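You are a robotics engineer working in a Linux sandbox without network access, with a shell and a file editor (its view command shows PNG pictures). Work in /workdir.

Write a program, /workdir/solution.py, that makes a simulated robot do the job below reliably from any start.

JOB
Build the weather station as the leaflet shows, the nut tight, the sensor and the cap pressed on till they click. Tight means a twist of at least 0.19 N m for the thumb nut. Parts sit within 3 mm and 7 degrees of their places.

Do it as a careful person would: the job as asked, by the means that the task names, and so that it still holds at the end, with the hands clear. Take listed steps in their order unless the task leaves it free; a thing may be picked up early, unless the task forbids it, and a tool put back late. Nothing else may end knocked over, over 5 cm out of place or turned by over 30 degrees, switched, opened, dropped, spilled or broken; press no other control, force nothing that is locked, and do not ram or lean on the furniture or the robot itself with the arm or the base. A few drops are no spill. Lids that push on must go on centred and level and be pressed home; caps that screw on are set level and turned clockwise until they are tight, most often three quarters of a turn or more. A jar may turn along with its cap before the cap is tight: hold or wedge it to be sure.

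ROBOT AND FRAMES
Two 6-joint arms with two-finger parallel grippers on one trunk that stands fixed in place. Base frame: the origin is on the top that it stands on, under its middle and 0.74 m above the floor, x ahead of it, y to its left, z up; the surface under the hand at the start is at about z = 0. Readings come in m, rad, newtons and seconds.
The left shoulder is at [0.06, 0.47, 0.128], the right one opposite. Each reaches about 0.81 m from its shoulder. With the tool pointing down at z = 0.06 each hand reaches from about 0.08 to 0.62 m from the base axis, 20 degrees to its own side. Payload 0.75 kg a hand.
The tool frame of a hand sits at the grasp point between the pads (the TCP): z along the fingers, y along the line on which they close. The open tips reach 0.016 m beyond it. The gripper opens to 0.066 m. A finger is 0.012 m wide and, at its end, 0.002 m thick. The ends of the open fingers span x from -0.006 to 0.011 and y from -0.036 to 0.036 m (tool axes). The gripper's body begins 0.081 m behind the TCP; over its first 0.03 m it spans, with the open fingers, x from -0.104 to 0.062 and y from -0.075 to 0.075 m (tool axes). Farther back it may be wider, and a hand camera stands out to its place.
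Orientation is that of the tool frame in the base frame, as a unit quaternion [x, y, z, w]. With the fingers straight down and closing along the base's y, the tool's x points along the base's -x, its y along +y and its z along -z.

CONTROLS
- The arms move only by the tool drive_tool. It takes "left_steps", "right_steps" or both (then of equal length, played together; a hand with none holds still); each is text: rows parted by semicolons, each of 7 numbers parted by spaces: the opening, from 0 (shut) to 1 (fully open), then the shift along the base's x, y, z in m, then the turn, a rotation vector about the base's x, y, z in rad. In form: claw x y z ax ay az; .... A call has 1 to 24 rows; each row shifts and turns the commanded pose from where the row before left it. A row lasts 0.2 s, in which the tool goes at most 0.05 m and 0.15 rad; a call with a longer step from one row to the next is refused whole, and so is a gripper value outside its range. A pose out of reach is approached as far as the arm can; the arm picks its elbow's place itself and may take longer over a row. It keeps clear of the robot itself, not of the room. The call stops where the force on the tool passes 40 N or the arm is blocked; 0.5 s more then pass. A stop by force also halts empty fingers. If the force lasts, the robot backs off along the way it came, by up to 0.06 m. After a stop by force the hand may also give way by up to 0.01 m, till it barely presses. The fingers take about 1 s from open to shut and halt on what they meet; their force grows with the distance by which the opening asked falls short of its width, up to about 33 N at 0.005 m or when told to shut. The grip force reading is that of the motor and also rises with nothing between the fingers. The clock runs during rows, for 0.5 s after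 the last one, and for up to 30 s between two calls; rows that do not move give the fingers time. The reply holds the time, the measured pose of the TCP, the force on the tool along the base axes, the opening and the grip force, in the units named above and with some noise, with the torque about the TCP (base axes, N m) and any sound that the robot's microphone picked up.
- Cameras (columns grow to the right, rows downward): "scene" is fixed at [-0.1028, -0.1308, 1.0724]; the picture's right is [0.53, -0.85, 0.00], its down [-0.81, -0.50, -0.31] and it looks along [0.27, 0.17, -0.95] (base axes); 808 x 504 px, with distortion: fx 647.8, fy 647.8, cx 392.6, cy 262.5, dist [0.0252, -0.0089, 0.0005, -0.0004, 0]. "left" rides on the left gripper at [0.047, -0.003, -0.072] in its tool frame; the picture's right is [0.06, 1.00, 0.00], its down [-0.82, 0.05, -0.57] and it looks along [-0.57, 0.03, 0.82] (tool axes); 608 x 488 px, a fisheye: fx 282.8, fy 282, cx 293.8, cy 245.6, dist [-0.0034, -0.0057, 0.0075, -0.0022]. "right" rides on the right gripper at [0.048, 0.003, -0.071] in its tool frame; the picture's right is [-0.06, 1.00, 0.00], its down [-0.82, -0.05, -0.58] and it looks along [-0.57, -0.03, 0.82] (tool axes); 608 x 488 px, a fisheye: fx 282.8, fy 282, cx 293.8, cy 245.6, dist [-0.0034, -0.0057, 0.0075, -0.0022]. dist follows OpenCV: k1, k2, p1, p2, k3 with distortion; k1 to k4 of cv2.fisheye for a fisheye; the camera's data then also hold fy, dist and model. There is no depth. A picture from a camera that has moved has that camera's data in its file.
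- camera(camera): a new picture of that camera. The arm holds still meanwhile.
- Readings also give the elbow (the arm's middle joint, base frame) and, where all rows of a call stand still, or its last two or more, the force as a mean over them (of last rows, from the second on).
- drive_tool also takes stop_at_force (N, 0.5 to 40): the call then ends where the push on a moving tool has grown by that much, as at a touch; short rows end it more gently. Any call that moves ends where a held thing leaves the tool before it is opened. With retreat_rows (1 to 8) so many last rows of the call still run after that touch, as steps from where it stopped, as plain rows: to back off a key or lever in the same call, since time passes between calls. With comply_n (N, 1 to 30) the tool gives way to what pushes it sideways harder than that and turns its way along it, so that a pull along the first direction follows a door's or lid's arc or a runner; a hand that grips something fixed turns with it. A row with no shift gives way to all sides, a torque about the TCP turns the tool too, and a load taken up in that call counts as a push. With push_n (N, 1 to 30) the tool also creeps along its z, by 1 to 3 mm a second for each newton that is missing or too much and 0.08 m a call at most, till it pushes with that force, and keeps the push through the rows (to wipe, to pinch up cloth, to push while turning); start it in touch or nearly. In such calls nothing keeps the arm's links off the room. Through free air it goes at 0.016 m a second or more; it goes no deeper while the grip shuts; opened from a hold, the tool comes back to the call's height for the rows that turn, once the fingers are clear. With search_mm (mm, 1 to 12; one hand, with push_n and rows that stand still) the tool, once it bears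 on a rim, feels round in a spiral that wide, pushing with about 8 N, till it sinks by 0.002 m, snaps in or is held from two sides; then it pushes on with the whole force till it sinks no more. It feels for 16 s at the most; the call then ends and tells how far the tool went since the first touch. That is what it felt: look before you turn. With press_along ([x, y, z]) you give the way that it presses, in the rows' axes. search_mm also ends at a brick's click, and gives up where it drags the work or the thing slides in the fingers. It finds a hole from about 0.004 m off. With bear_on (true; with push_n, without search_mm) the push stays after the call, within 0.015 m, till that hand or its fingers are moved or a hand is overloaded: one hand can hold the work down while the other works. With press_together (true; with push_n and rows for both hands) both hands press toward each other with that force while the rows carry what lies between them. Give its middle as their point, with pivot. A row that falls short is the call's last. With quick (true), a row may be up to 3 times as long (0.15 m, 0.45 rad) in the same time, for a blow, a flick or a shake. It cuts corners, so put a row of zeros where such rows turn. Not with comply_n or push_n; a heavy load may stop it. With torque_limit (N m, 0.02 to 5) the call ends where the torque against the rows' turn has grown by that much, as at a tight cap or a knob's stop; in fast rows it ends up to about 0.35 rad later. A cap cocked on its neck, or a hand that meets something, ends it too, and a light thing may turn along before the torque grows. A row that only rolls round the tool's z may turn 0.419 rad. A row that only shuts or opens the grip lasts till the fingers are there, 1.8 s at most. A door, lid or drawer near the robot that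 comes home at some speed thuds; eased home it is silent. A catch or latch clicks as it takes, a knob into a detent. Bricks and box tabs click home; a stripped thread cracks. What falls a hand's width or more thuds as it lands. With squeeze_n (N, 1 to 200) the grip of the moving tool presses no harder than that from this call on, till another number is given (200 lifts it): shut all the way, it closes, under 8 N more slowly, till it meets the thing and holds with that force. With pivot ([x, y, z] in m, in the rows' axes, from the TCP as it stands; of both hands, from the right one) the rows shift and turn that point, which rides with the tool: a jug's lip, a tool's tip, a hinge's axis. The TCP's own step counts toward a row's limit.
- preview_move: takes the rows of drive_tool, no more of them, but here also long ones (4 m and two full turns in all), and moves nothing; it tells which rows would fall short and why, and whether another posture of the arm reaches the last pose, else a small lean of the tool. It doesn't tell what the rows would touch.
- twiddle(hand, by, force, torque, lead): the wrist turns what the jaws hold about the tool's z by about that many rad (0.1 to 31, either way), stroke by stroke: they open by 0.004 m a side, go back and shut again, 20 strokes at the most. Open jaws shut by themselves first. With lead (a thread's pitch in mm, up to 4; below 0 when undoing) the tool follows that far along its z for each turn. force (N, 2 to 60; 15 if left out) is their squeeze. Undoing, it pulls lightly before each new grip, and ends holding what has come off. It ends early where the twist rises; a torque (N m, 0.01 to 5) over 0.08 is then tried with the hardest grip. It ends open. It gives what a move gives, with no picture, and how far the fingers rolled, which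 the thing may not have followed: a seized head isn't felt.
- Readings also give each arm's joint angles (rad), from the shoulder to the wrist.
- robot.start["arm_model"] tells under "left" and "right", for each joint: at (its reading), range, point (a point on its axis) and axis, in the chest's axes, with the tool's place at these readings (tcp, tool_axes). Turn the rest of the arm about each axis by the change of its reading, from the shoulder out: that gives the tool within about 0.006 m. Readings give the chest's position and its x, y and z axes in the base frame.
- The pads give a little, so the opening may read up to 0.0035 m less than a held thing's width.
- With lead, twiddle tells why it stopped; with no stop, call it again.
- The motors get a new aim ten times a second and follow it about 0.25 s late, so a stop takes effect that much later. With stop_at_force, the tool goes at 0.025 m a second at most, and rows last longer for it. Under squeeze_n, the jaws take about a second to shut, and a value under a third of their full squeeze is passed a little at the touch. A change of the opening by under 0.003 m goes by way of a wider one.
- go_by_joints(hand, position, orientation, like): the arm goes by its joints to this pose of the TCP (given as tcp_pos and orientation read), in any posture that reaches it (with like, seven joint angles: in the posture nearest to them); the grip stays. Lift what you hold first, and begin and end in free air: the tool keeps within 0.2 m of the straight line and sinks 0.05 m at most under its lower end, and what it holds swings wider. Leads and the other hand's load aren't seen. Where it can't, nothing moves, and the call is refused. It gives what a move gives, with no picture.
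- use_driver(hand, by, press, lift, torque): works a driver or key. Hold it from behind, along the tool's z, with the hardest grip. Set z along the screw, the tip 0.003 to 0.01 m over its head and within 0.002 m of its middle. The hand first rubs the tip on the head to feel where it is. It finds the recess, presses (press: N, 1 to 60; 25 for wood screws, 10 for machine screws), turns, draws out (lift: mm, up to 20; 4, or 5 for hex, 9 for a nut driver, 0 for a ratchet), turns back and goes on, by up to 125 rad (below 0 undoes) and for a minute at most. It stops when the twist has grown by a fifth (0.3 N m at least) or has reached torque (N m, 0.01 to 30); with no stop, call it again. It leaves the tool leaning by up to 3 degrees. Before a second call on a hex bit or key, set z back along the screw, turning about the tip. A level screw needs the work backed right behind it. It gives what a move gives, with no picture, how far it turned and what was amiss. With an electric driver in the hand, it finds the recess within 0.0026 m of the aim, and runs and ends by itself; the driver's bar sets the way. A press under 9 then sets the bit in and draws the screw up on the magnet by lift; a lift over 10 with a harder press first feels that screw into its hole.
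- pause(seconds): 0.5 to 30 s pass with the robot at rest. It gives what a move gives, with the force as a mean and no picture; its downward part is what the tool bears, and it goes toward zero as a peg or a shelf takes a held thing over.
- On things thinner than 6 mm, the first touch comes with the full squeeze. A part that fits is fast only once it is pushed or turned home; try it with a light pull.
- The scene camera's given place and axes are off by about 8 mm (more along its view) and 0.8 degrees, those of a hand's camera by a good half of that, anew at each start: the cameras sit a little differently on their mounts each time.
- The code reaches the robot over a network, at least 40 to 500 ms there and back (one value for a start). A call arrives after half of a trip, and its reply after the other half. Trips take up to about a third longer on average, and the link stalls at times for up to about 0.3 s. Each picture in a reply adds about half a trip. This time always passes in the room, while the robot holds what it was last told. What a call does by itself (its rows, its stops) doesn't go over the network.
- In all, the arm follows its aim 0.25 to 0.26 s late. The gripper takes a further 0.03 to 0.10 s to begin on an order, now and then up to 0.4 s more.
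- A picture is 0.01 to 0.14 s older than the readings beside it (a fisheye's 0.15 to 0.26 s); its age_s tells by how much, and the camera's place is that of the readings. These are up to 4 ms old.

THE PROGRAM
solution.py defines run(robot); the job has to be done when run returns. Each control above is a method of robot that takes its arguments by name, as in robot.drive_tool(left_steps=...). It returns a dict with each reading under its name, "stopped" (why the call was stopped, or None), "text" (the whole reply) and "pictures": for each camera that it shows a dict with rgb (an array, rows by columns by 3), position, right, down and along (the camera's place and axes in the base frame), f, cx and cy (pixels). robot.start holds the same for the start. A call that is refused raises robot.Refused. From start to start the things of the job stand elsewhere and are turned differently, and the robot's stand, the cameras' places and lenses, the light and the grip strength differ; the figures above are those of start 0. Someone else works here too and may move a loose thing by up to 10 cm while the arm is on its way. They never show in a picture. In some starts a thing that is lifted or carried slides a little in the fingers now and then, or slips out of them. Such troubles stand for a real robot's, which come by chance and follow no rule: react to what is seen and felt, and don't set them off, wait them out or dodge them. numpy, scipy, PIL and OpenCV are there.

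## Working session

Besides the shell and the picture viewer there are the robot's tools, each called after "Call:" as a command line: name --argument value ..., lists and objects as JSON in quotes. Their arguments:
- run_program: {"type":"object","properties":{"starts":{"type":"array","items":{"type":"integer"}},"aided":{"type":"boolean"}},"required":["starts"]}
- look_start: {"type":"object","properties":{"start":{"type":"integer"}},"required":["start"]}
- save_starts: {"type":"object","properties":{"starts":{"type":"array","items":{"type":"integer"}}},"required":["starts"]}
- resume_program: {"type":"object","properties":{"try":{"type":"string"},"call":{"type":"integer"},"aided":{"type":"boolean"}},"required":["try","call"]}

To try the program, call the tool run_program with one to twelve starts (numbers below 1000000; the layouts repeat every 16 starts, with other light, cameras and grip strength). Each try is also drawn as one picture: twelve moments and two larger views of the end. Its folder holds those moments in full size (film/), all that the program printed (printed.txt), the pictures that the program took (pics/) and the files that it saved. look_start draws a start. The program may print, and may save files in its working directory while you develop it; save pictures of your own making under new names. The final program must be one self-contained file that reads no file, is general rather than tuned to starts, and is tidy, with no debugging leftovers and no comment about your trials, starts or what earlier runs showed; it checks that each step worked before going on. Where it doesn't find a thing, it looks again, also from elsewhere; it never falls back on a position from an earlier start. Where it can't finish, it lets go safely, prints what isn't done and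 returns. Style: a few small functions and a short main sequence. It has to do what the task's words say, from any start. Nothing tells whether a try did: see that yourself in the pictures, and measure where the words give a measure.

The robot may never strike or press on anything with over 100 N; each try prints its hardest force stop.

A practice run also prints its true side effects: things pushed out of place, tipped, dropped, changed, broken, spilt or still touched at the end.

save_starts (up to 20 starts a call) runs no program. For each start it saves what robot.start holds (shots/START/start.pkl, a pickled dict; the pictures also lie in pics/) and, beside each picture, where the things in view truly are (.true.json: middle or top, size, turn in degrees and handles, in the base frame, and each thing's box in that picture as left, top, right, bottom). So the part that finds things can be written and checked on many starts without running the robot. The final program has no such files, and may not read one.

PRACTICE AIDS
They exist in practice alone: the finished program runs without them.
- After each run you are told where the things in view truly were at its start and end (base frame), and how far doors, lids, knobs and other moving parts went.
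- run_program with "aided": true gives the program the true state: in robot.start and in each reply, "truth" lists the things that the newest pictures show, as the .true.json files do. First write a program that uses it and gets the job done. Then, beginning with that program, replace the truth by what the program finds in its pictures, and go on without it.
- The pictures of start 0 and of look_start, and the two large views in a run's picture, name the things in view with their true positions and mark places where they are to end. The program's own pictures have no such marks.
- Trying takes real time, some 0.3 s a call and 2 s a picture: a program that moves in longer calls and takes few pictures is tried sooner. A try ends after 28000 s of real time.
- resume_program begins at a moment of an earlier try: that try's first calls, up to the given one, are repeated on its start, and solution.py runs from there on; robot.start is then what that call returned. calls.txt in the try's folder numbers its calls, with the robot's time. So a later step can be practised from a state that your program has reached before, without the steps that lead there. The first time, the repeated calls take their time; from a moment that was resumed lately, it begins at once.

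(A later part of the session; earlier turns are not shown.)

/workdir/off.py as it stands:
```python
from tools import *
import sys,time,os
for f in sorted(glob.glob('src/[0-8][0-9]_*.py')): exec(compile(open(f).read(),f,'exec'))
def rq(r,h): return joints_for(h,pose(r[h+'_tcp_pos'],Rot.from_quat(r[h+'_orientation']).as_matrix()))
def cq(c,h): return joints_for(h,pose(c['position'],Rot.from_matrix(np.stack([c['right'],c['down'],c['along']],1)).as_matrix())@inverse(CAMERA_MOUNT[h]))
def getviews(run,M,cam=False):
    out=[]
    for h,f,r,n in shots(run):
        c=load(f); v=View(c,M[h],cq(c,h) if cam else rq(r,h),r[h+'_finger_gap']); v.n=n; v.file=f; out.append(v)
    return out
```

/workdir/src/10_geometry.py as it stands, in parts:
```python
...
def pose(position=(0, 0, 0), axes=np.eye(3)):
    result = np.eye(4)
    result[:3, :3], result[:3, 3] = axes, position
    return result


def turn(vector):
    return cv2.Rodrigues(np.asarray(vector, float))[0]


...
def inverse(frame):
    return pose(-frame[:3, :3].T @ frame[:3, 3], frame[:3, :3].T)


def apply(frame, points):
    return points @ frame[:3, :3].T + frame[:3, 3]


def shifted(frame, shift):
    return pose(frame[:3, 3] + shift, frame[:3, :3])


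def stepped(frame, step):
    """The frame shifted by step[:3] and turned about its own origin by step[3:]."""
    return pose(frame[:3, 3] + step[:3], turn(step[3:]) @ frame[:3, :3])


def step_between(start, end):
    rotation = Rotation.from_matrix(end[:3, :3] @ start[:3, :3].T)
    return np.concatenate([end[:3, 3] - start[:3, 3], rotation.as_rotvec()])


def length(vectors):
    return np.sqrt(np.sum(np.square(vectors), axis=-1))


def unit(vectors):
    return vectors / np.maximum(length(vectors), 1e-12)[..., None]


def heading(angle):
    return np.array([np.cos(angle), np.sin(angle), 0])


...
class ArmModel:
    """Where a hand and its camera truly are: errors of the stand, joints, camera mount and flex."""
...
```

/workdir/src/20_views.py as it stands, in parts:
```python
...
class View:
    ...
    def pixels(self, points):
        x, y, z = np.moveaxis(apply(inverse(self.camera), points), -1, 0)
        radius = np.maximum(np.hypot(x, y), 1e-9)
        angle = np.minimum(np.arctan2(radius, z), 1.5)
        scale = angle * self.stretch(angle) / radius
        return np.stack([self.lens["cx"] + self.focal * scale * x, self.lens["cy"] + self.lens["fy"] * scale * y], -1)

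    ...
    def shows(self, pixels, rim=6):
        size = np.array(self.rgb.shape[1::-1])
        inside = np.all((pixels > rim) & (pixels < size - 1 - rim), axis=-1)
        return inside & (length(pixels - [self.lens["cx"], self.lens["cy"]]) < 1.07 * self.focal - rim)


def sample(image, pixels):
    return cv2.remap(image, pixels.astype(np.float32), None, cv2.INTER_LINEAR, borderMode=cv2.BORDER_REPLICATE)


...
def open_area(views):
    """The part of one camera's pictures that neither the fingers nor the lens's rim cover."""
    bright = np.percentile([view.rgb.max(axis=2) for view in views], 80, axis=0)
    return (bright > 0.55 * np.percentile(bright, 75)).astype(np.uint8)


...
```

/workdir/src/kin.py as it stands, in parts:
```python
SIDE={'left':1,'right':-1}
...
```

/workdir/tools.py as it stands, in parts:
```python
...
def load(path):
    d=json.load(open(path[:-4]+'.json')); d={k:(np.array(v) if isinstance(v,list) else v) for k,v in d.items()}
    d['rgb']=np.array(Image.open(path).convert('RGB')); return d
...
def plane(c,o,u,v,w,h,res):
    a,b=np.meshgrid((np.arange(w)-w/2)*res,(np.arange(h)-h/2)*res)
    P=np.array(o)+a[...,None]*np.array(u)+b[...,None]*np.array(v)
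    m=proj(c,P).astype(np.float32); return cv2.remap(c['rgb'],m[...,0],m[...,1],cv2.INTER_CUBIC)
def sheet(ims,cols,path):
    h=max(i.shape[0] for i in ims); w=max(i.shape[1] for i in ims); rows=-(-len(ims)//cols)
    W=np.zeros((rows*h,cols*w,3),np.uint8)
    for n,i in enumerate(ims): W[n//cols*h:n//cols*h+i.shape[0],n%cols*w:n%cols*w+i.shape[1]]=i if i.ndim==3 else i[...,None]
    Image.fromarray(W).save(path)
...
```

```bash
cd /workdir; cat > src/30_shapes.py <<'EOF'


# ---------------------------------------------------------------- shapes

class Solid:
    """A convex piece of one colour, with points along its edges. Only traced pieces are fitted."""

    def __init__(self, colour, corners, traced=True):
        self.colour, self.traced, self.corners = colour, traced, np.array(corners, float) * MM
        self.middle = self.corners.mean(axis=0)
        self.radius = length(self.corners - self.middle).max()
        hull = ConvexHull(self.corners)
        self.planes = np.unique(hull.equations.round(7), axis=0)
        rows = []
        for face, k in itertools.product(range(len(hull.simplices)), range(3)):
            other = hull.neighbors[face, k]
            normals = hull.equations[[face, other], :3]
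            if face < other and normals[0] @ normals[1] < 0.99999:
                a, b = self.corners[np.delete(hull.simplices[face], k)]
                count = max(1, round(length(b - a) / (1.2 * MM)))
                rows += [(a + (b - a) * (i + 0.5) / count, (b - a) / count, *normals) for i in range(count)]
        self.edges = np.array(rows)

    def outline(self, eye):
        """Points of the outline seen from eye, their outward normals and the edge each stands for."""
        facing = np.einsum("nij,nj->ni", self.edges[:, 2:], eye - self.edges[:, 0])
        points, along, first, second = np.moveaxis(self.edges[facing.prod(axis=1) < 0], 1, 0)
        outward = unit(np.cross(along, points - eye))
        return points, outward * np.sign(np.sum(outward * (points - self.middle), axis=1))[:, None], along

    def entered(self, eye, points):
        """The share of the way from eye to each point at which the ray enters, or infinity."""
        ways, share = points - eye, np.full(len(points), np.inf)
        near = length(np.cross(unit(ways), self.middle - eye)) < self.radius
        if near.any():
            rate = ways[near] @ self.planes[:, :3].T
            cut = -(self.planes[:, :3] @ eye + self.planes[:, 3]) / (rate + 1e-15)
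            enter, leave = np.where(rate < 0, cut, 0).max(axis=1), np.where(rate >= 0, cut, np.inf).min(axis=1)
            share[near] = np.where(enter < leave, enter, np.inf)
        return share


def lathe(*rings, sides=48):
    """Corners of a round piece from (radius, height) pairs."""
    return np.array([r * heading(a) + z * Z for r, z in rings for a in np.arange(sides) * 2 * np.pi / sides])


def box(xs, ys, zs, bevel=0.0):
    corners = np.array(list(itertools.product(xs, ys, zs)), float)
    inward = np.sign(corners.mean(axis=0) - corners) * bevel
    return np.vstack([corners + inward * (1 - axis) for axis in (X, Y, Z)]) if bevel else corners


def spun(corners, vector):
    return corners @ turn(vector).T

#SHAPES
SHAPES = {}
#END

def hand_shape(gap):
    return []
EOF
cat > src/40_fit.py <<'EOF'


# ---------------------------------------------------------------- fitting outlines

SHADES = {"white": lambda r, g, b: (r + g + b) / 3,
          "black": lambda r, g, b: -(r + g + b) / 3,
          "green": lambda r, g, b: g - 1.1 * r - 0.3 * b,
          "red": lambda r, g, b: r - 1.3 * g,
          "orange": lambda r, g, b: r - 0.3 * g - 0.9 * b,
          "yellow": lambda r, g, b: 0.5 * r + 0.5 * g - 1.1 * b,
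          "blue": lambda r, g, b: b - 1.2 * r}
SHADES.update(grey=SHADES["black"], hole=SHADES["black"], metal=SHADES["white"])


class Body:
    """A thing of a known shape at a pose; spread tells how far off that may be, along and about its axes."""

    def __init__(self, kind, frame, shape=None):
        self.kind, self.pose, self.shape = kind, frame, shape or SHAPES[kind]
        self.match, self.seen = 0.0, 0


def shade(view, colour):
    if colour not in view.shades:
        balanced = cv2.GaussianBlur(view.rgb.astype(np.float32), (0, 0), 0.6) * np.float32(view.balance)
        view.shades[colour] = SHADES[colour](*cv2.split(balanced))
    return view.shades[colour]


def hidden(view, points, bodies, own=None):
    """Which points lie behind another piece, or before one of their own piece's colour."""
    result = np.zeros(len(points), bool)
    for body in bodies:
        into = inverse(body.pose)
        eye, local = apply(into, view.camera[:3, 3]), apply(into, points)
        for solid in body.shape:
            if solid is not own:
                result |= solid.entered(eye, local) < (1e9 if own and solid.colour == own.colour else 1)
    return result


def visible_outline(view, body, bodies):
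    """For each traced piece: its visible outline points, their normals, edges and the size of a pixel there."""
    eye = view.camera[:3, 3]
    for solid in body.shape:
        if solid.traced:
            points, outward, along = solid.outline(apply(inverse(body.pose), eye))
            points, outward, along = apply(body.pose, points), outward @ body.pose[:3, :3].T, along @ body.pose[:3, :3].T
            pixel = length(points - eye) / view.focal
            probe = points + (1.5 * outward + 5 * unit(eye - points)) * pixel[:, None]
            keep = view.shows(view.pixels(points)) & ~hidden(view, probe, bodies + view.hands, solid)
            if keep.any():
                yield solid, points[keep], outward[keep], along[keep], pixel[keep]


def find_edges(view, colour, points, outward, along, pixel, reach):
    """How many pixels outward of each point the piece's colour ends, and how sharply."""
    steps = np.arange(-reach - 1, reach + 1.1, 0.5)
    line = points[:, None] + outward[:, None] * (pixel[:, None] * steps)[..., None]
    profile = np.mean([sample(shade(view, colour), view.pixels(line + along[:, None] * s)) for s in (-0.3, 0.3)], axis=0)
    drop, steps = profile[:, :-2] - profile[:, 2:], steps[1:-1]
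    drop = abs(drop) if colour == "metal" else drop
    peaks = (drop[:, 1:-1] >= drop[:, :-2]) & (drop[:, 1:-1] >= drop[:, 2:])
    worth = peaks * np.sqrt(np.maximum(drop[:, 1:-1], 0)) * np.exp(-0.7 * (steps[1:-1] / reach) ** 2)
    rows, best = np.arange(len(points)), worth.argmax(axis=1) + 1
    before, peak, after = (drop[rows, best + k] for k in (-1, 0, 1))
    fine = np.clip(0.25 * (before - after) / np.minimum(before - 2 * peak + after, -1e-6), -0.25, 0.25)
    return steps[best] + fine, peak * (worth.max(axis=1) > 0)


def outline_misses(view, body, bodies, reach):
    """Per outline point: its miss in pixels, the edge's clearness, its length and its slopes for a step of the body."""
    rows = [np.zeros((0, 9))]
    for solid, points, outward, along, pixel in visible_outline(view, body, bodies):
        span = np.clip(round(reach / pixel.mean()), 2, 25)
        miss, sharpness = find_edges(view, solid.colour, points, outward, along, pixel, span)
        slopes = np.hstack([outward, np.cross(points - body.pose[:3, 3], outward)]) / pixel[:, None]
        size = length(np.cross(along, unit(points - view.camera[:3, 3]))) / pixel
        rows.append(np.column_stack([miss, np.clip((sharpness - 2) / 6, 0, 1), np.minimum(size, 6), slopes]))
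    rows = np.vstack(rows)
    return rows[:, 0], rows[:, 1], rows[:, 2], rows[:, 3:]


def fit(views, spreads, others=(), reach=4 * MM, play=0.5 * MM):
    """Moves bodies till their outlines lie on the pictures' edges, and notes how much of each does.

    spreads gives for each body how far off its pose may be, along and about the base's axes.
    Each camera but the last may give way by about play.
    """
    bodies = list(spreads)
    priors, cameras = [body.pose for body in bodies], [view.camera for view in views]
    plays = [[play if view is not views[-1] else 1e-6] * 3 for view in views]
    stiffness = np.concatenate([*spreads.values(), *plays]) ** -2.0
    for span in np.r_[np.geomspace(reach, 0.8 * MM, 5), 0.6 * MM, 0.6 * MM]:
        strayed = [step_between(prior, body.pose) for prior, body in zip(priors, bodies)]
        strayed += [view.camera[:3, 3] - camera[:3, 3] for camera, view in zip(cameras, views)]
        system, pull = np.diag(stiffness), -stiffness * np.concatenate(strayed)
        for b, body in enumerate(bodies):
            good = body.seen = 0
            for v, view in enumerate(views):
                miss, clear, size, slopes = outline_misses(view, body, bodies + list(others), span)
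                scale = max(0.8, 0.5 * span * view.focal / length(body.pose[:3, 3] - view.camera[:3, 3]))
                slopes = np.hstack([slopes, -slopes[:, :3]])
                weighted = slopes.T * (0.3 * clear * size / (1 + (miss / scale) ** 2) ** 2 / scale)
                index = np.r_[6 * b + np.arange(6), 6 * len(bodies) + 3 * v + np.arange(3)]
                system[np.ix_(index, index)] += weighted @ slopes
                pull[index] += weighted @ miss
                good, body.seen = good + np.sum(size * clear * (abs(miss) < 1.2)), body.seen + size.sum()
            body.match = good / max(body.seen, 15)
        change = np.linalg.solve(system, pull)
        for body, step in zip(bodies, change[:6 * len(bodies)].reshape(-1, 6)):
            body.pose = stepped(body.pose, step)
        for view, step in zip(views, change[6 * len(bodies):].reshape(-1, 3)):
            view.camera = shifted(view.camera, step)
    for view, camera in zip(views, cameras):
        view.camera = camera


def spread(across, up, lean, spin):
    """How far off a pose may be, in mm and degrees."""
    return np.array([across * MM, across * MM, up * MM, lean * DEG, lean * DEG, spin * DEG])
EOF
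cat >> off.py <<'EOF'
def truth(s):
    T={}
    for c in ('scene','left','right'):
        for t in json.load(open(f'shots/{s%16}/pics/000_{c}.true.json'))['things']: T[(t['name'],tuple(t['centre']))]=t
    return list(T.values())
def draw(v,bodies,others=(),half=None,out=400,centre=None,label=''):
    O=[v.pixels(o[1]) for b in bodies for o in visible_outline(v,b,list(bodies)+list(others))]
    P=np.vstack(O) if O else v.pixels(bodies[0].pose[None,:3,3])
    c=((P.max(0)+P.min(0))/2) if centre is None else v.pixels(np.array([centre]))[0]; half=half or max(20,(P.max(0)-P.min(0)).max()/2*1.15+4); k=out/2/half
    im=cv2.warpAffine(v.rgb,np.array([[-k,0,out/2+k*c[0]],[0,-k,out/2+k*c[1]]]),(out,out),flags=cv2.INTER_CUBIC)
    im=(255*(im/255.)**.8).astype(np.uint8)
    for p in (c-P)*k+out/2: cv2.circle(im,tuple(int(round(a)) for a in p),1,(255,0,255),-1)
    cv2.putText(im,f"{getattr(v,'n','')} {label}",(3,14),0,.45,(255,255,0)); return im
EOF
cat > dims.py <<'EOF'
exec(open('off.py').read())
M={h:ArmModel(h) for h in SIDE}
for h,e in pickle.load(open('runs/004_start0/cal0.pkl','rb')).items(): M[h].errors=e
V=getviews('runs/003_start0',M); W=getviews('runs/004_start0',M); W=W[:27]+W[37:64]
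fing=lambda g:[Solid('black',np.vstack([box((-8,13),(s*(g-1),s*(g+4)),(17,17.1)),box((-25,25),(s*(g-1),s*(g+45)),(-50,-80))]),False) for s in (-1,1)]
for v in V+W: v.hands=[Body('hand',v.tool,fing(33))]
def bowl(r,y): return spun(lathe(*[(r*np.cos(a),-r*np.sin(a)) for a in np.linspace(0,1.45,9)],sides=36),-X*np.pi/2)+[0,y,0]
B={'hub':(lambda R,H,r,a,s:[Solid('orange',lathe((R,0),(R,H))),Solid('hole',lathe((r,H),(r,H+.02),sides=16))]+[Solid('hole',spun(box((a-s/2,a+s/2),(-s/2,s/2),(H,H+.02)),Z*k*120*DEG)) for k in range(3)],[26,21,3.2,17,7],pose([.351,-.411,0],turn(-23*DEG*Z)),[0,1,2,10,6]),
'sensor':(lambda w,t,z0,z1,tw,tt:[Solid('green',box((-w,w),(-t,t),(z0,z1),1)),Solid('yellow',box((-tw,tw),(-tt,tt),(0,z0)))],[7,4,6,20,4,1.5],pose([.416,-.385,0],turn(-9*DEG*Z)),[1,3,4,5,10]),
'nut':(lambda R,H,r:[Solid('yellow',lathe((R,0),(R,H))),Solid('hole',lathe((r,H),(r,H+.02),sides=20))],[12.7,14,4],pose([.188,-.107,0]),[14,15,22]),
'louvre':(lambda R,h,z,b,r:[Solid('white',lathe((R,0),(R,h),(b,z))),Solid('white',lathe((b,8),(b,16))),Solid('hole',lathe((r,16),(r,16.02),sides=20))],[28,8,13,6.5,4.3],pose([.347,.098,0]),[16,17,18,28,29]),
'roof':(lambda R,h,b,r:[Solid('blue',lathe((R,0),(R,h),(b,16))),Solid('hole',lathe((r,16),(r,16.02),sides=20))],[28,8,19,4.3],pose([.386,.27,0]),[24,25,26,27]),
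'cap':(lambda R,h,b:[Solid('red',lathe((R,0),(R,h),(b,24),sides=24))],[7,21,4],pose([.37,.207,0]),[24,25,26,27]),
'bearing':(lambda R,a,b,r:[Solid('metal',lathe((R,0),(R,7))),Solid('red',lathe((a,7),(a,7.02))),Solid('metal',lathe((b,7.02),(b,7.04))),Solid('hole',lathe((r,7.04),(r,7.06),sides=16))],[11,9,5.5,3.3],pose([.257,-.2,.017]),[12,13,15]),
'cup':(lambda L,r,y,c,p,pl,ay,az,cz,top,bot:[Solid('black',bowl(r,y)+[L,0,cz]),Solid('black',box((-c,c),(-c,c),(-bot,top),.6)),Solid('black',box((-p,p),(-p,p),(-pl,0),.5)),Solid('black',box((0,L-r+2),(-ay,ay),(cz-az,cz+az),.5))],[44,16,2,6,3,19,2,2.5,1,6,6],pose([.4356,-.281,.007],turn(-35*DEG*Z)@turn(-10*DEG*Y)@turn(X*np.pi/2)),[7,8,9,4,6]),
'foot':(lambda R,H,r,h,y,sx,sy,sz,sr,sh,mr,mh,pr:[Solid('grey',lathe((R,0),(R,H-1),(R-1,H),sides=72)),Solid('white',lathe((r,H),(r,h))),Solid('black',box((-sx,sx),(-y-sy,-y+sy),(h,sz))),Solid('metal',lathe((sr,h),(sr,sh),sides=16)),Solid('metal',lathe((mr,sh),(mr,mh),sides=16)),Solid('metal',lathe((pr,mh),(pr,168),(1,172),sides=16))],[48,10,26,15,14,7,4.5,22,6.5,42,4,135,2.5],pose([.326,-.005,0],turn(-7*DEG*Z)),None)}
ims=[]
for name in sys.argv[1:]:
    f,x,T,I=B[name]; x=np.array(x,float)
    vs=[V[i] for i in I] if I else sorted([v for v in W if v.shows(v.pixels(T[:3,3]+[0,0,.02]),50) and not hidden(v,T[None,:3,3],v.hands)[0]],key=lambda v:length(v.camera[:3,3]-T[:3,3]))[:10]
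    b=Body(name,T,f(*x)); fit(vs,{b:spread(5,5,5 if name=='cup' else .3,10)},reach=8*MM,play=.3*MM)
    fit(vs,{b:spread(5,5,5 if name=='cup' else .3,10)},reach=3*MM,play=.3*MM); print(name,b.pose[:3,3]*1000,b.pose[2,:3],b.match)
    for v in vs[:5]:
        c=Body(name,b.pose,b.shape); fit([v],{c:spread(.4,.4,.01,.01)},reach=1.5*MM); ims.append(draw(v,[c],out=330,label=str(((c.pose-b.pose)[:3,3]*1000).round(1))))
sheet(ims,5,'v/a.png')
EOF
export OMP_NUM_THREADS=1; time python3 dims.py hub sensor cup foot
```

```text
hub [ 345.201  -415.4819   -0.0686] [0.0013 0.0026 1.    ] 0.9952652051851834
sensor [ 410.0908 -389.8489    0.4231] [ 0.0013 -0.0019  1.    ] 0.7679649346178331
cup [ 435.7188 -278.6513    6.5596] [0.2219 0.9709 0.0903] 0.12315852292523266
foot [322.5934  -9.7965   2.8933] [-0.0016 -0.0042  1.    ] 0.702138947341467
real	0m6.885s
user	0m6.039s
sys	0m0.495s
```

View /workdir/v/a.png

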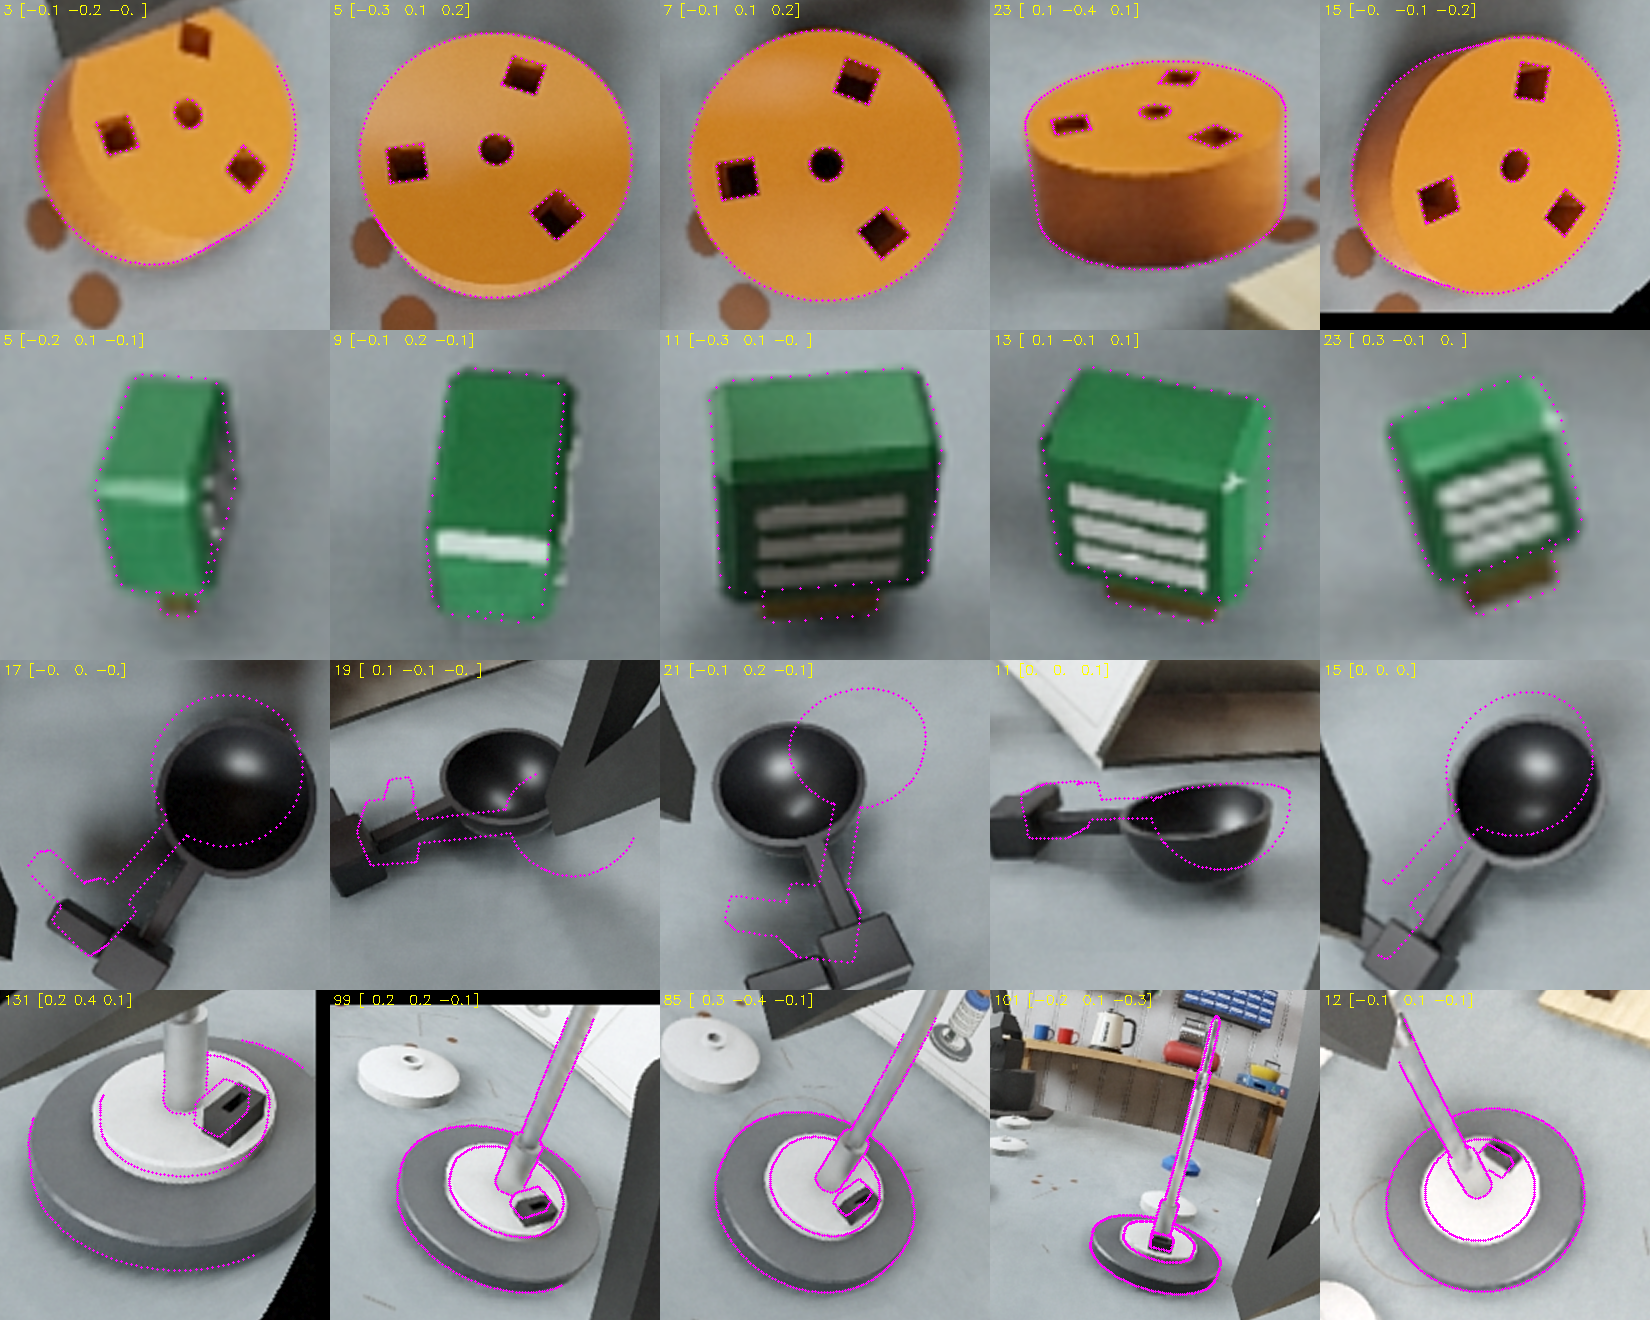

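```bash
cd /workdir; python3 - <<'EOF'
s=open('dims.py').read()
s=s[:s.index('ims=[]')]
s=s.replace("pose([.4356,-.281,.007]","pose([.4303,-.284,.007]").replace("[48,10,26,15,14,7,4.5,22,6.5,42,4,135,2.5]","[48,10,28,16,17,7,4.5,24,6.5,46,4,138,2.5]")
s+='''
import inspect
def fitdims(b,f,x,vs,prior,reach,fixed):
    rows=[];rhs=[];n=len(x); sh=[f(*(x+np.eye(n)[k]*.05)) for k in range(n)]
    for vi,v in enumerate(vs):
        for solid,P,O,A,px in visible_outline(v,b,[b]):
            miss,sharp=find_edges(v,solid.colour,P,O,A,px,reach); k=b.shape.index(solid)
            C=apply(b.pose,solid.corners); Hs=(C@O.T); wgt=np.exp((Hs-Hs.max(0))/2e-6)/(length(C[:,None]-P)+1e-6); wgt/=wgt.sum(0)
            J=np.zeros((len(P),n+6+3*len(vs)))
            for j in range(n): J[:,j]=(((apply(b.pose,sh[j][k].corners)-C)@O.T)*wgt).sum(0)/.05/px
            J[:,n:n+6]=np.hstack([O,np.cross(P-b.pose[:3,3],O)])/px[:,None]; J[:,n+6+3*vi:n+9+3*vi]=O/px[:,None]
            w=np.sqrt(np.clip((sharp-2)/6,0,1))/(1+(miss/(reach/2.5))**2); rows.append(J*w[:,None]); rhs.append(miss*w)
    J=np.vstack(rows); r=np.hstack(rhs); S=np.r_[np.where(fixed,1e-4,1.),prior,np.ones(3*len(vs))*.00015]**-2.
    d=np.linalg.solve(J.T@J+np.diag(S),J.T@r); b.pose=stepped(b.pose,d[n:n+6]); x=x+d[:n]; b.shape=f(*x); return x
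ims=[]
for name in sys.argv[1:]:
    f,x,T,I=B[name]; x=np.array(x,float); names=list(inspect.signature(f).parameters); T=shifted(T,[-.004+T[1,3]*.004,-.0047,0])
    vs=[V[i] for i in I] if I else sorted([v for v in W if v.shows(v.pixels(T[:3,3]+[0,0,.02]),50) and not hidden(v,T[None,:3,3],v.hands)[0]],key=lambda v:length(v.camera[:3,3]-T[:3,3]))[:10]
    b=Body(name,T,f(*x)); pr=spread(5,5,5 if name=='cup' else .3,10); fit(vs,{b:pr},reach=8*MM,play=.3*MM)
    for reach in (8,6,5,4,3,3,2,2,2,2): x=fitdims(b,f,x,vs,pr,reach,np.array([name=='cup' and k=='cz' for k in names]))
    fit(vs,{b:pr},reach=2*MM,play=.3*MM); print(name,(b.pose[:3,3]*1000).round(1),b.pose[2,:3],round(b.match,2),dict(zip(names,x.round(2).tolist())))
    for v in vs[:5]:
        c=Body(name,b.pose,b.shape); fit([v],{c:spread(.4,.4,.01,.01)},reach=1.5*MM)
        if name in ('cup','foot'): ims.append(draw(v,[c],out=330,label=str(((c.pose-b.pose)[:3,3]*1000).round(1))))
    if name=='foot':
        st=[]
        for v in sorted(W,key=lambda v:length(v.camera[:3,3]-T[:3,3]-Z*.15)):
            p=apply(b.pose,Z*.145)
            if v.shows(v.pixels(p),30) and not hidden(v,p[None],v.hands)[0] and len(st)<8:
                st.append(plane(dict(v.lens,position=v.camera[:3,3],right=v.camera[:3,0],down=v.camera[:3,1],along=v.camera[:3,2]),p,unit(np.cross(p-v.camera[:3,3],Z)),-b.pose[:3,2],165,330,.0002))
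        ims+=[np.hstack(st[i:i+2]) for i in range(0,8,2)]
sheet(ims,5,'v/a.png')
'''
open('dims.py','w').write(s)
EOF
export OMP_NUM_THREADS=1; time python3 dims.py hub sensor nut louvre roof cap bearing cup foot
```

```text
hub [ 345.2 -415.4    0.2] [0.0015 0.0023 1.    ] 1.0 {'R': 25.99, 'H': 20.74, 'r': 3.13, 'a': 16.99, 's': 7.16}
sensor [ 410.1 -390.     1. ] [-0.0021 -0.0035  1.    ] 0.96 {'w': 6.89, 't': 4.42, 'z0': 4.99, 'z1': 19.2, 'tw': 4.33, 'tt': 1.45}
nut [ 183.9 -111.1    5.4] [-0.0102 -0.0054  0.9999] 0.99 {'R': 12.71, 'H': 9.42, 'r': 4.36}
louvre [345.   93.3   0.6] [-0.0049  0.0039  1.    ] 0.83 {'R': 28.01, 'h': 8.64, 'z': 13.0, 'b': 12.17, 'r': 4.03}
roof [384.4 265.7   1. ] [-0.0018  0.0027  1.    ] 1.0 {'R': 27.9, 'h': 8.36, 'b': 18.84, 'r': 4.19}
cap [367.5 203.5   1. ] [ 0.0044 -0.0052  1.    ] 0.99 {'R': 6.65, 'h': 21.04, 'b': 1.67}
bearing [ 252.4 -204.2   17.2] [ 0.0065 -0.0007  1.    ] 0.89 {'R': 10.67, 'a': 8.84, 'b': 5.5, 'r': 3.53}
cup [ 425.4 -286.     7. ] [ 0.1832  0.9826 -0.0304] 0.46 {'L': 43.33, 'r': 16.2, 'y': 2.27, 'c': 5.88, 'p': 3.35, 'pl': 19.96, 'ay': 2.43, 'az': 2.33, 'cz': 1.0, 'top': 8.14, 'bot': 5.43}
foot [322.3  -9.8   3.4] [-0.002   0.0006  1.    ] 0.89 {'R': 47.91, 'H': 9.09, 'r': 27.92, 'h': 14.85, 'y': 18.92, 'sx': 7.69, 'sy': 4.76, 'sz': 22.16, 'sr': 6.35, 'sh': 44.93, 'mr': 3.83, 'mh': 137.46, 'pr': 1.15}
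real	0m27.418s
user	0m26.524s
sys	0m0.406s
```

View /workdir/v/a.png

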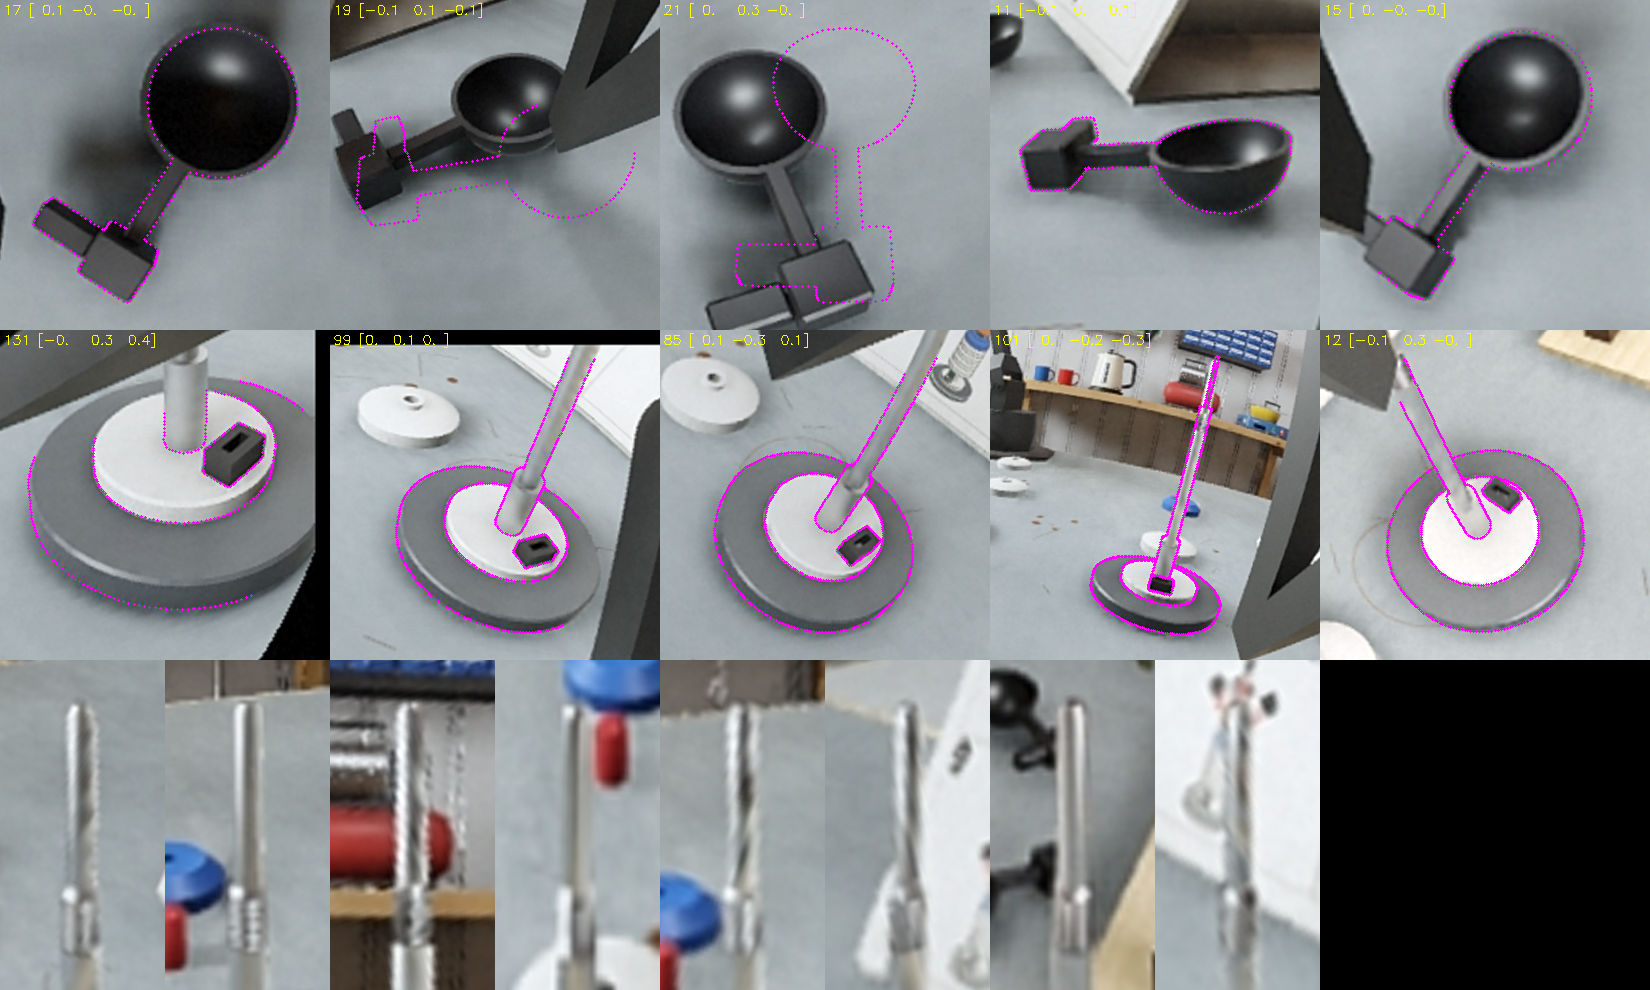

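```bash
cd /workdir; sed -i 's/\[7,8,9,4,6\]/[7,4,6,3,0]/; s/\[44,16,2,6,3,19,2,2.5,1,6,6\]/[44,16,2,6,3.3,20,2.4,2.4,0,8,6]/; s/(lambda R,h,z,b,r:\[Solid(.white.,lathe((R,0),(R,h),(b,z)))/(lambda R,h,z,b,r:[Solid("white",lathe((R,0),(R,h),(7,z)))/' dims.py
sed -i "s/Solid('metal',lathe((sr,h),(sr,sh),sides=16))/Solid('hole',box((-hx,hx),(-y-hy,-y+hy),(sz,sz+.02))),Solid('metal',lathe((sr,h),(sr,sh),sides=16))/; s/sr,sh,mr,mh,pr:/sr,sh,mr,mh,pr,hx,hy:/; s/\[48,10,28,16,17,7,4.5,24,6.5,46,4,138,2.5\]/[48,9,28,15,19,7.7,4.7,22,6.5,45,4,133,2.9,4.8,1.8]/" dims.py
export OMP_NUM_THREADS=1; python3 dims.py louvre cup foot
cat > a5.py <<'EOF'
exec(open('off.py').read())
fing=lambda g:[Solid('black',np.vstack([box((-8,13),(s*(g-1),s*(g+4)),(17,17.1)),box((-25,25),(s*(g-1),s*(g+45)),(-50,-80))]),False) for s in (-1,1)]
ims=[]
for s in (0,3):
    M={h:ArmModel(h) for h in SIDE}
    for h,e in pickle.load(open(f'runs/004_start{s}/cal0.pkl','rb')).items(): M[h].errors=e
    W=getviews(f'runs/004_start{s}',M); W=W[:27]+W[37:64]
    areas={h:cv2.erode(open_area([v for v in W if v.model.hand==h]),np.ones((7,7))) for h in SIDE}
    def mosaic(xs,ys,z):
        P=np.stack(np.broadcast_arrays(xs[:,None],ys[None],z),-1).astype(np.float32); C=[];Q=[]
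        for v in W:
            px=v.pixels(P); d=v.camera[:3,3]-P; Q.append((v.shows(px)&(sample(areas[v.model.hand],px)>0))*d[...,2]/length(d)**1.5); C.append(sample(v.rgb,px))
        o=np.argsort(-np.array(Q),0)[:3]; return np.median(np.take_along_axis(np.array(C),o[...,None],0),0).astype(np.uint8)
    if s==0: ims.append(mosaic(.2904+.1-np.arange(500)*.0004,-.2492+.14-np.arange(700)*.0004,.027))
    else: ims.append(mosaic(.6-np.arange(500)*.0015,.525-np.arange(700)*.0015,.012))
sheet(ims,2,'v/a.png')
EOF
time python3 a5.py
```

```text
louvre [345.   93.3   0.6] [-0.0049  0.0039  1.    ] 0.83 {'R': 28.01, 'h': 8.64, 'z': 13.0, 'b': 12.17, 'r': 4.03}
cup [ 424.6 -287.3    7.1] [ 0.1823  0.9829 -0.027 ] 0.81 {'L': 43.13, 'r': 16.22, 'y': 2.23, 'c': 5.92, 'p': 3.37, 'pl': 21.39, 'ay': 2.54, 'az': 2.07, 'cz': 0.0, 'top': 6.67, 'bot': 6.79}
foot [322.3  -9.8   3.4] [-0.0021  0.0006  1.    ] 0.88 {'R': 47.91, 'H': 9.1, 'r': 27.92, 'h': 14.86, 'y': 18.9, 'sx': 7.7, 'sy': 4.76, 'sz': 22.15, 'sr': 6.35, 'sh': 44.73, 'mr': 3.84, 'mh': 132.14, 'pr': 1.18, 'hx': 7.85, 'hy': 4.71}
real	0m9.371s
user	0m8.625s
sys	0m0.820s
```

View /workdir/v/a.png

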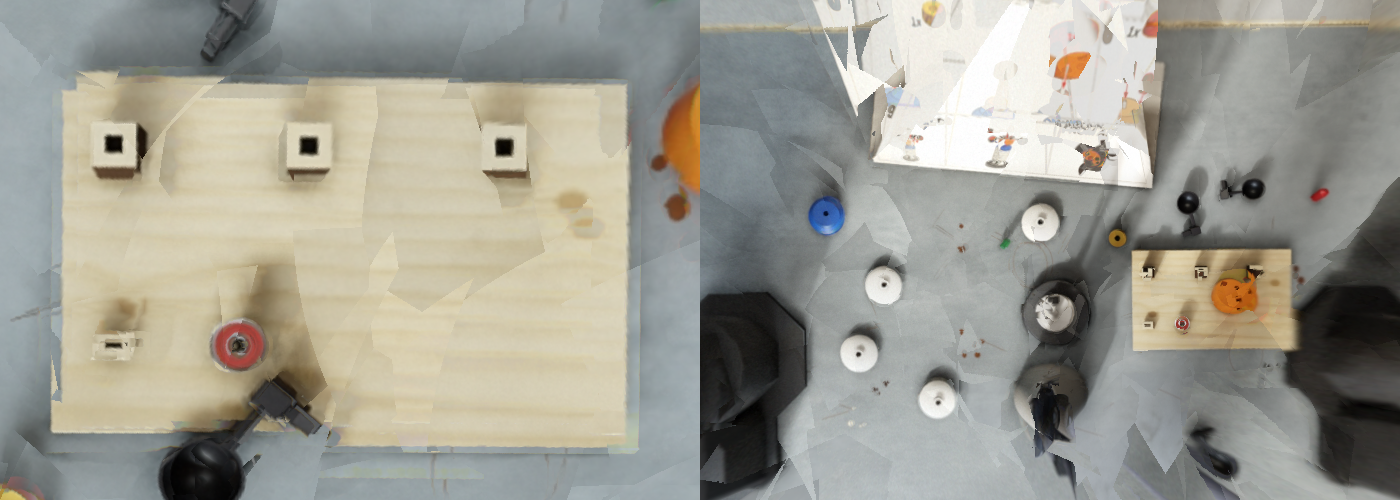

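```bash
cd /workdir; ls; ls src runs; wc src/*
```

```text
a1.py
a2.py
a3.py
a4.py
a5.py
dims.py
fitk.py
off.py
pics
runs
sfm.py
shots
solution.py
src
start0
tools.py
v
runs:
002_start0
003_start0
004_start0
004_start3
004_start4
005_start0

src:
10_geometry.py
20_views.py
30_shapes.py
40_fit.py
e1.py
e2.py
e3.py
kin.py
x_base.py
  149   703  5276 src/10_geometry.py
  124   719  6156 src/20_views.py
   62   343  2799 src/30_shapes.py
  121   898  6579 src/40_fit.py
   46    49  1560 src/e1.py
   36   124  2406 src/e2.py
   15    53   920 src/e3.py
   23    70  1502 src/kin.py
   35   122  1939 src/x_base.py
  611  3081 29137 total
```

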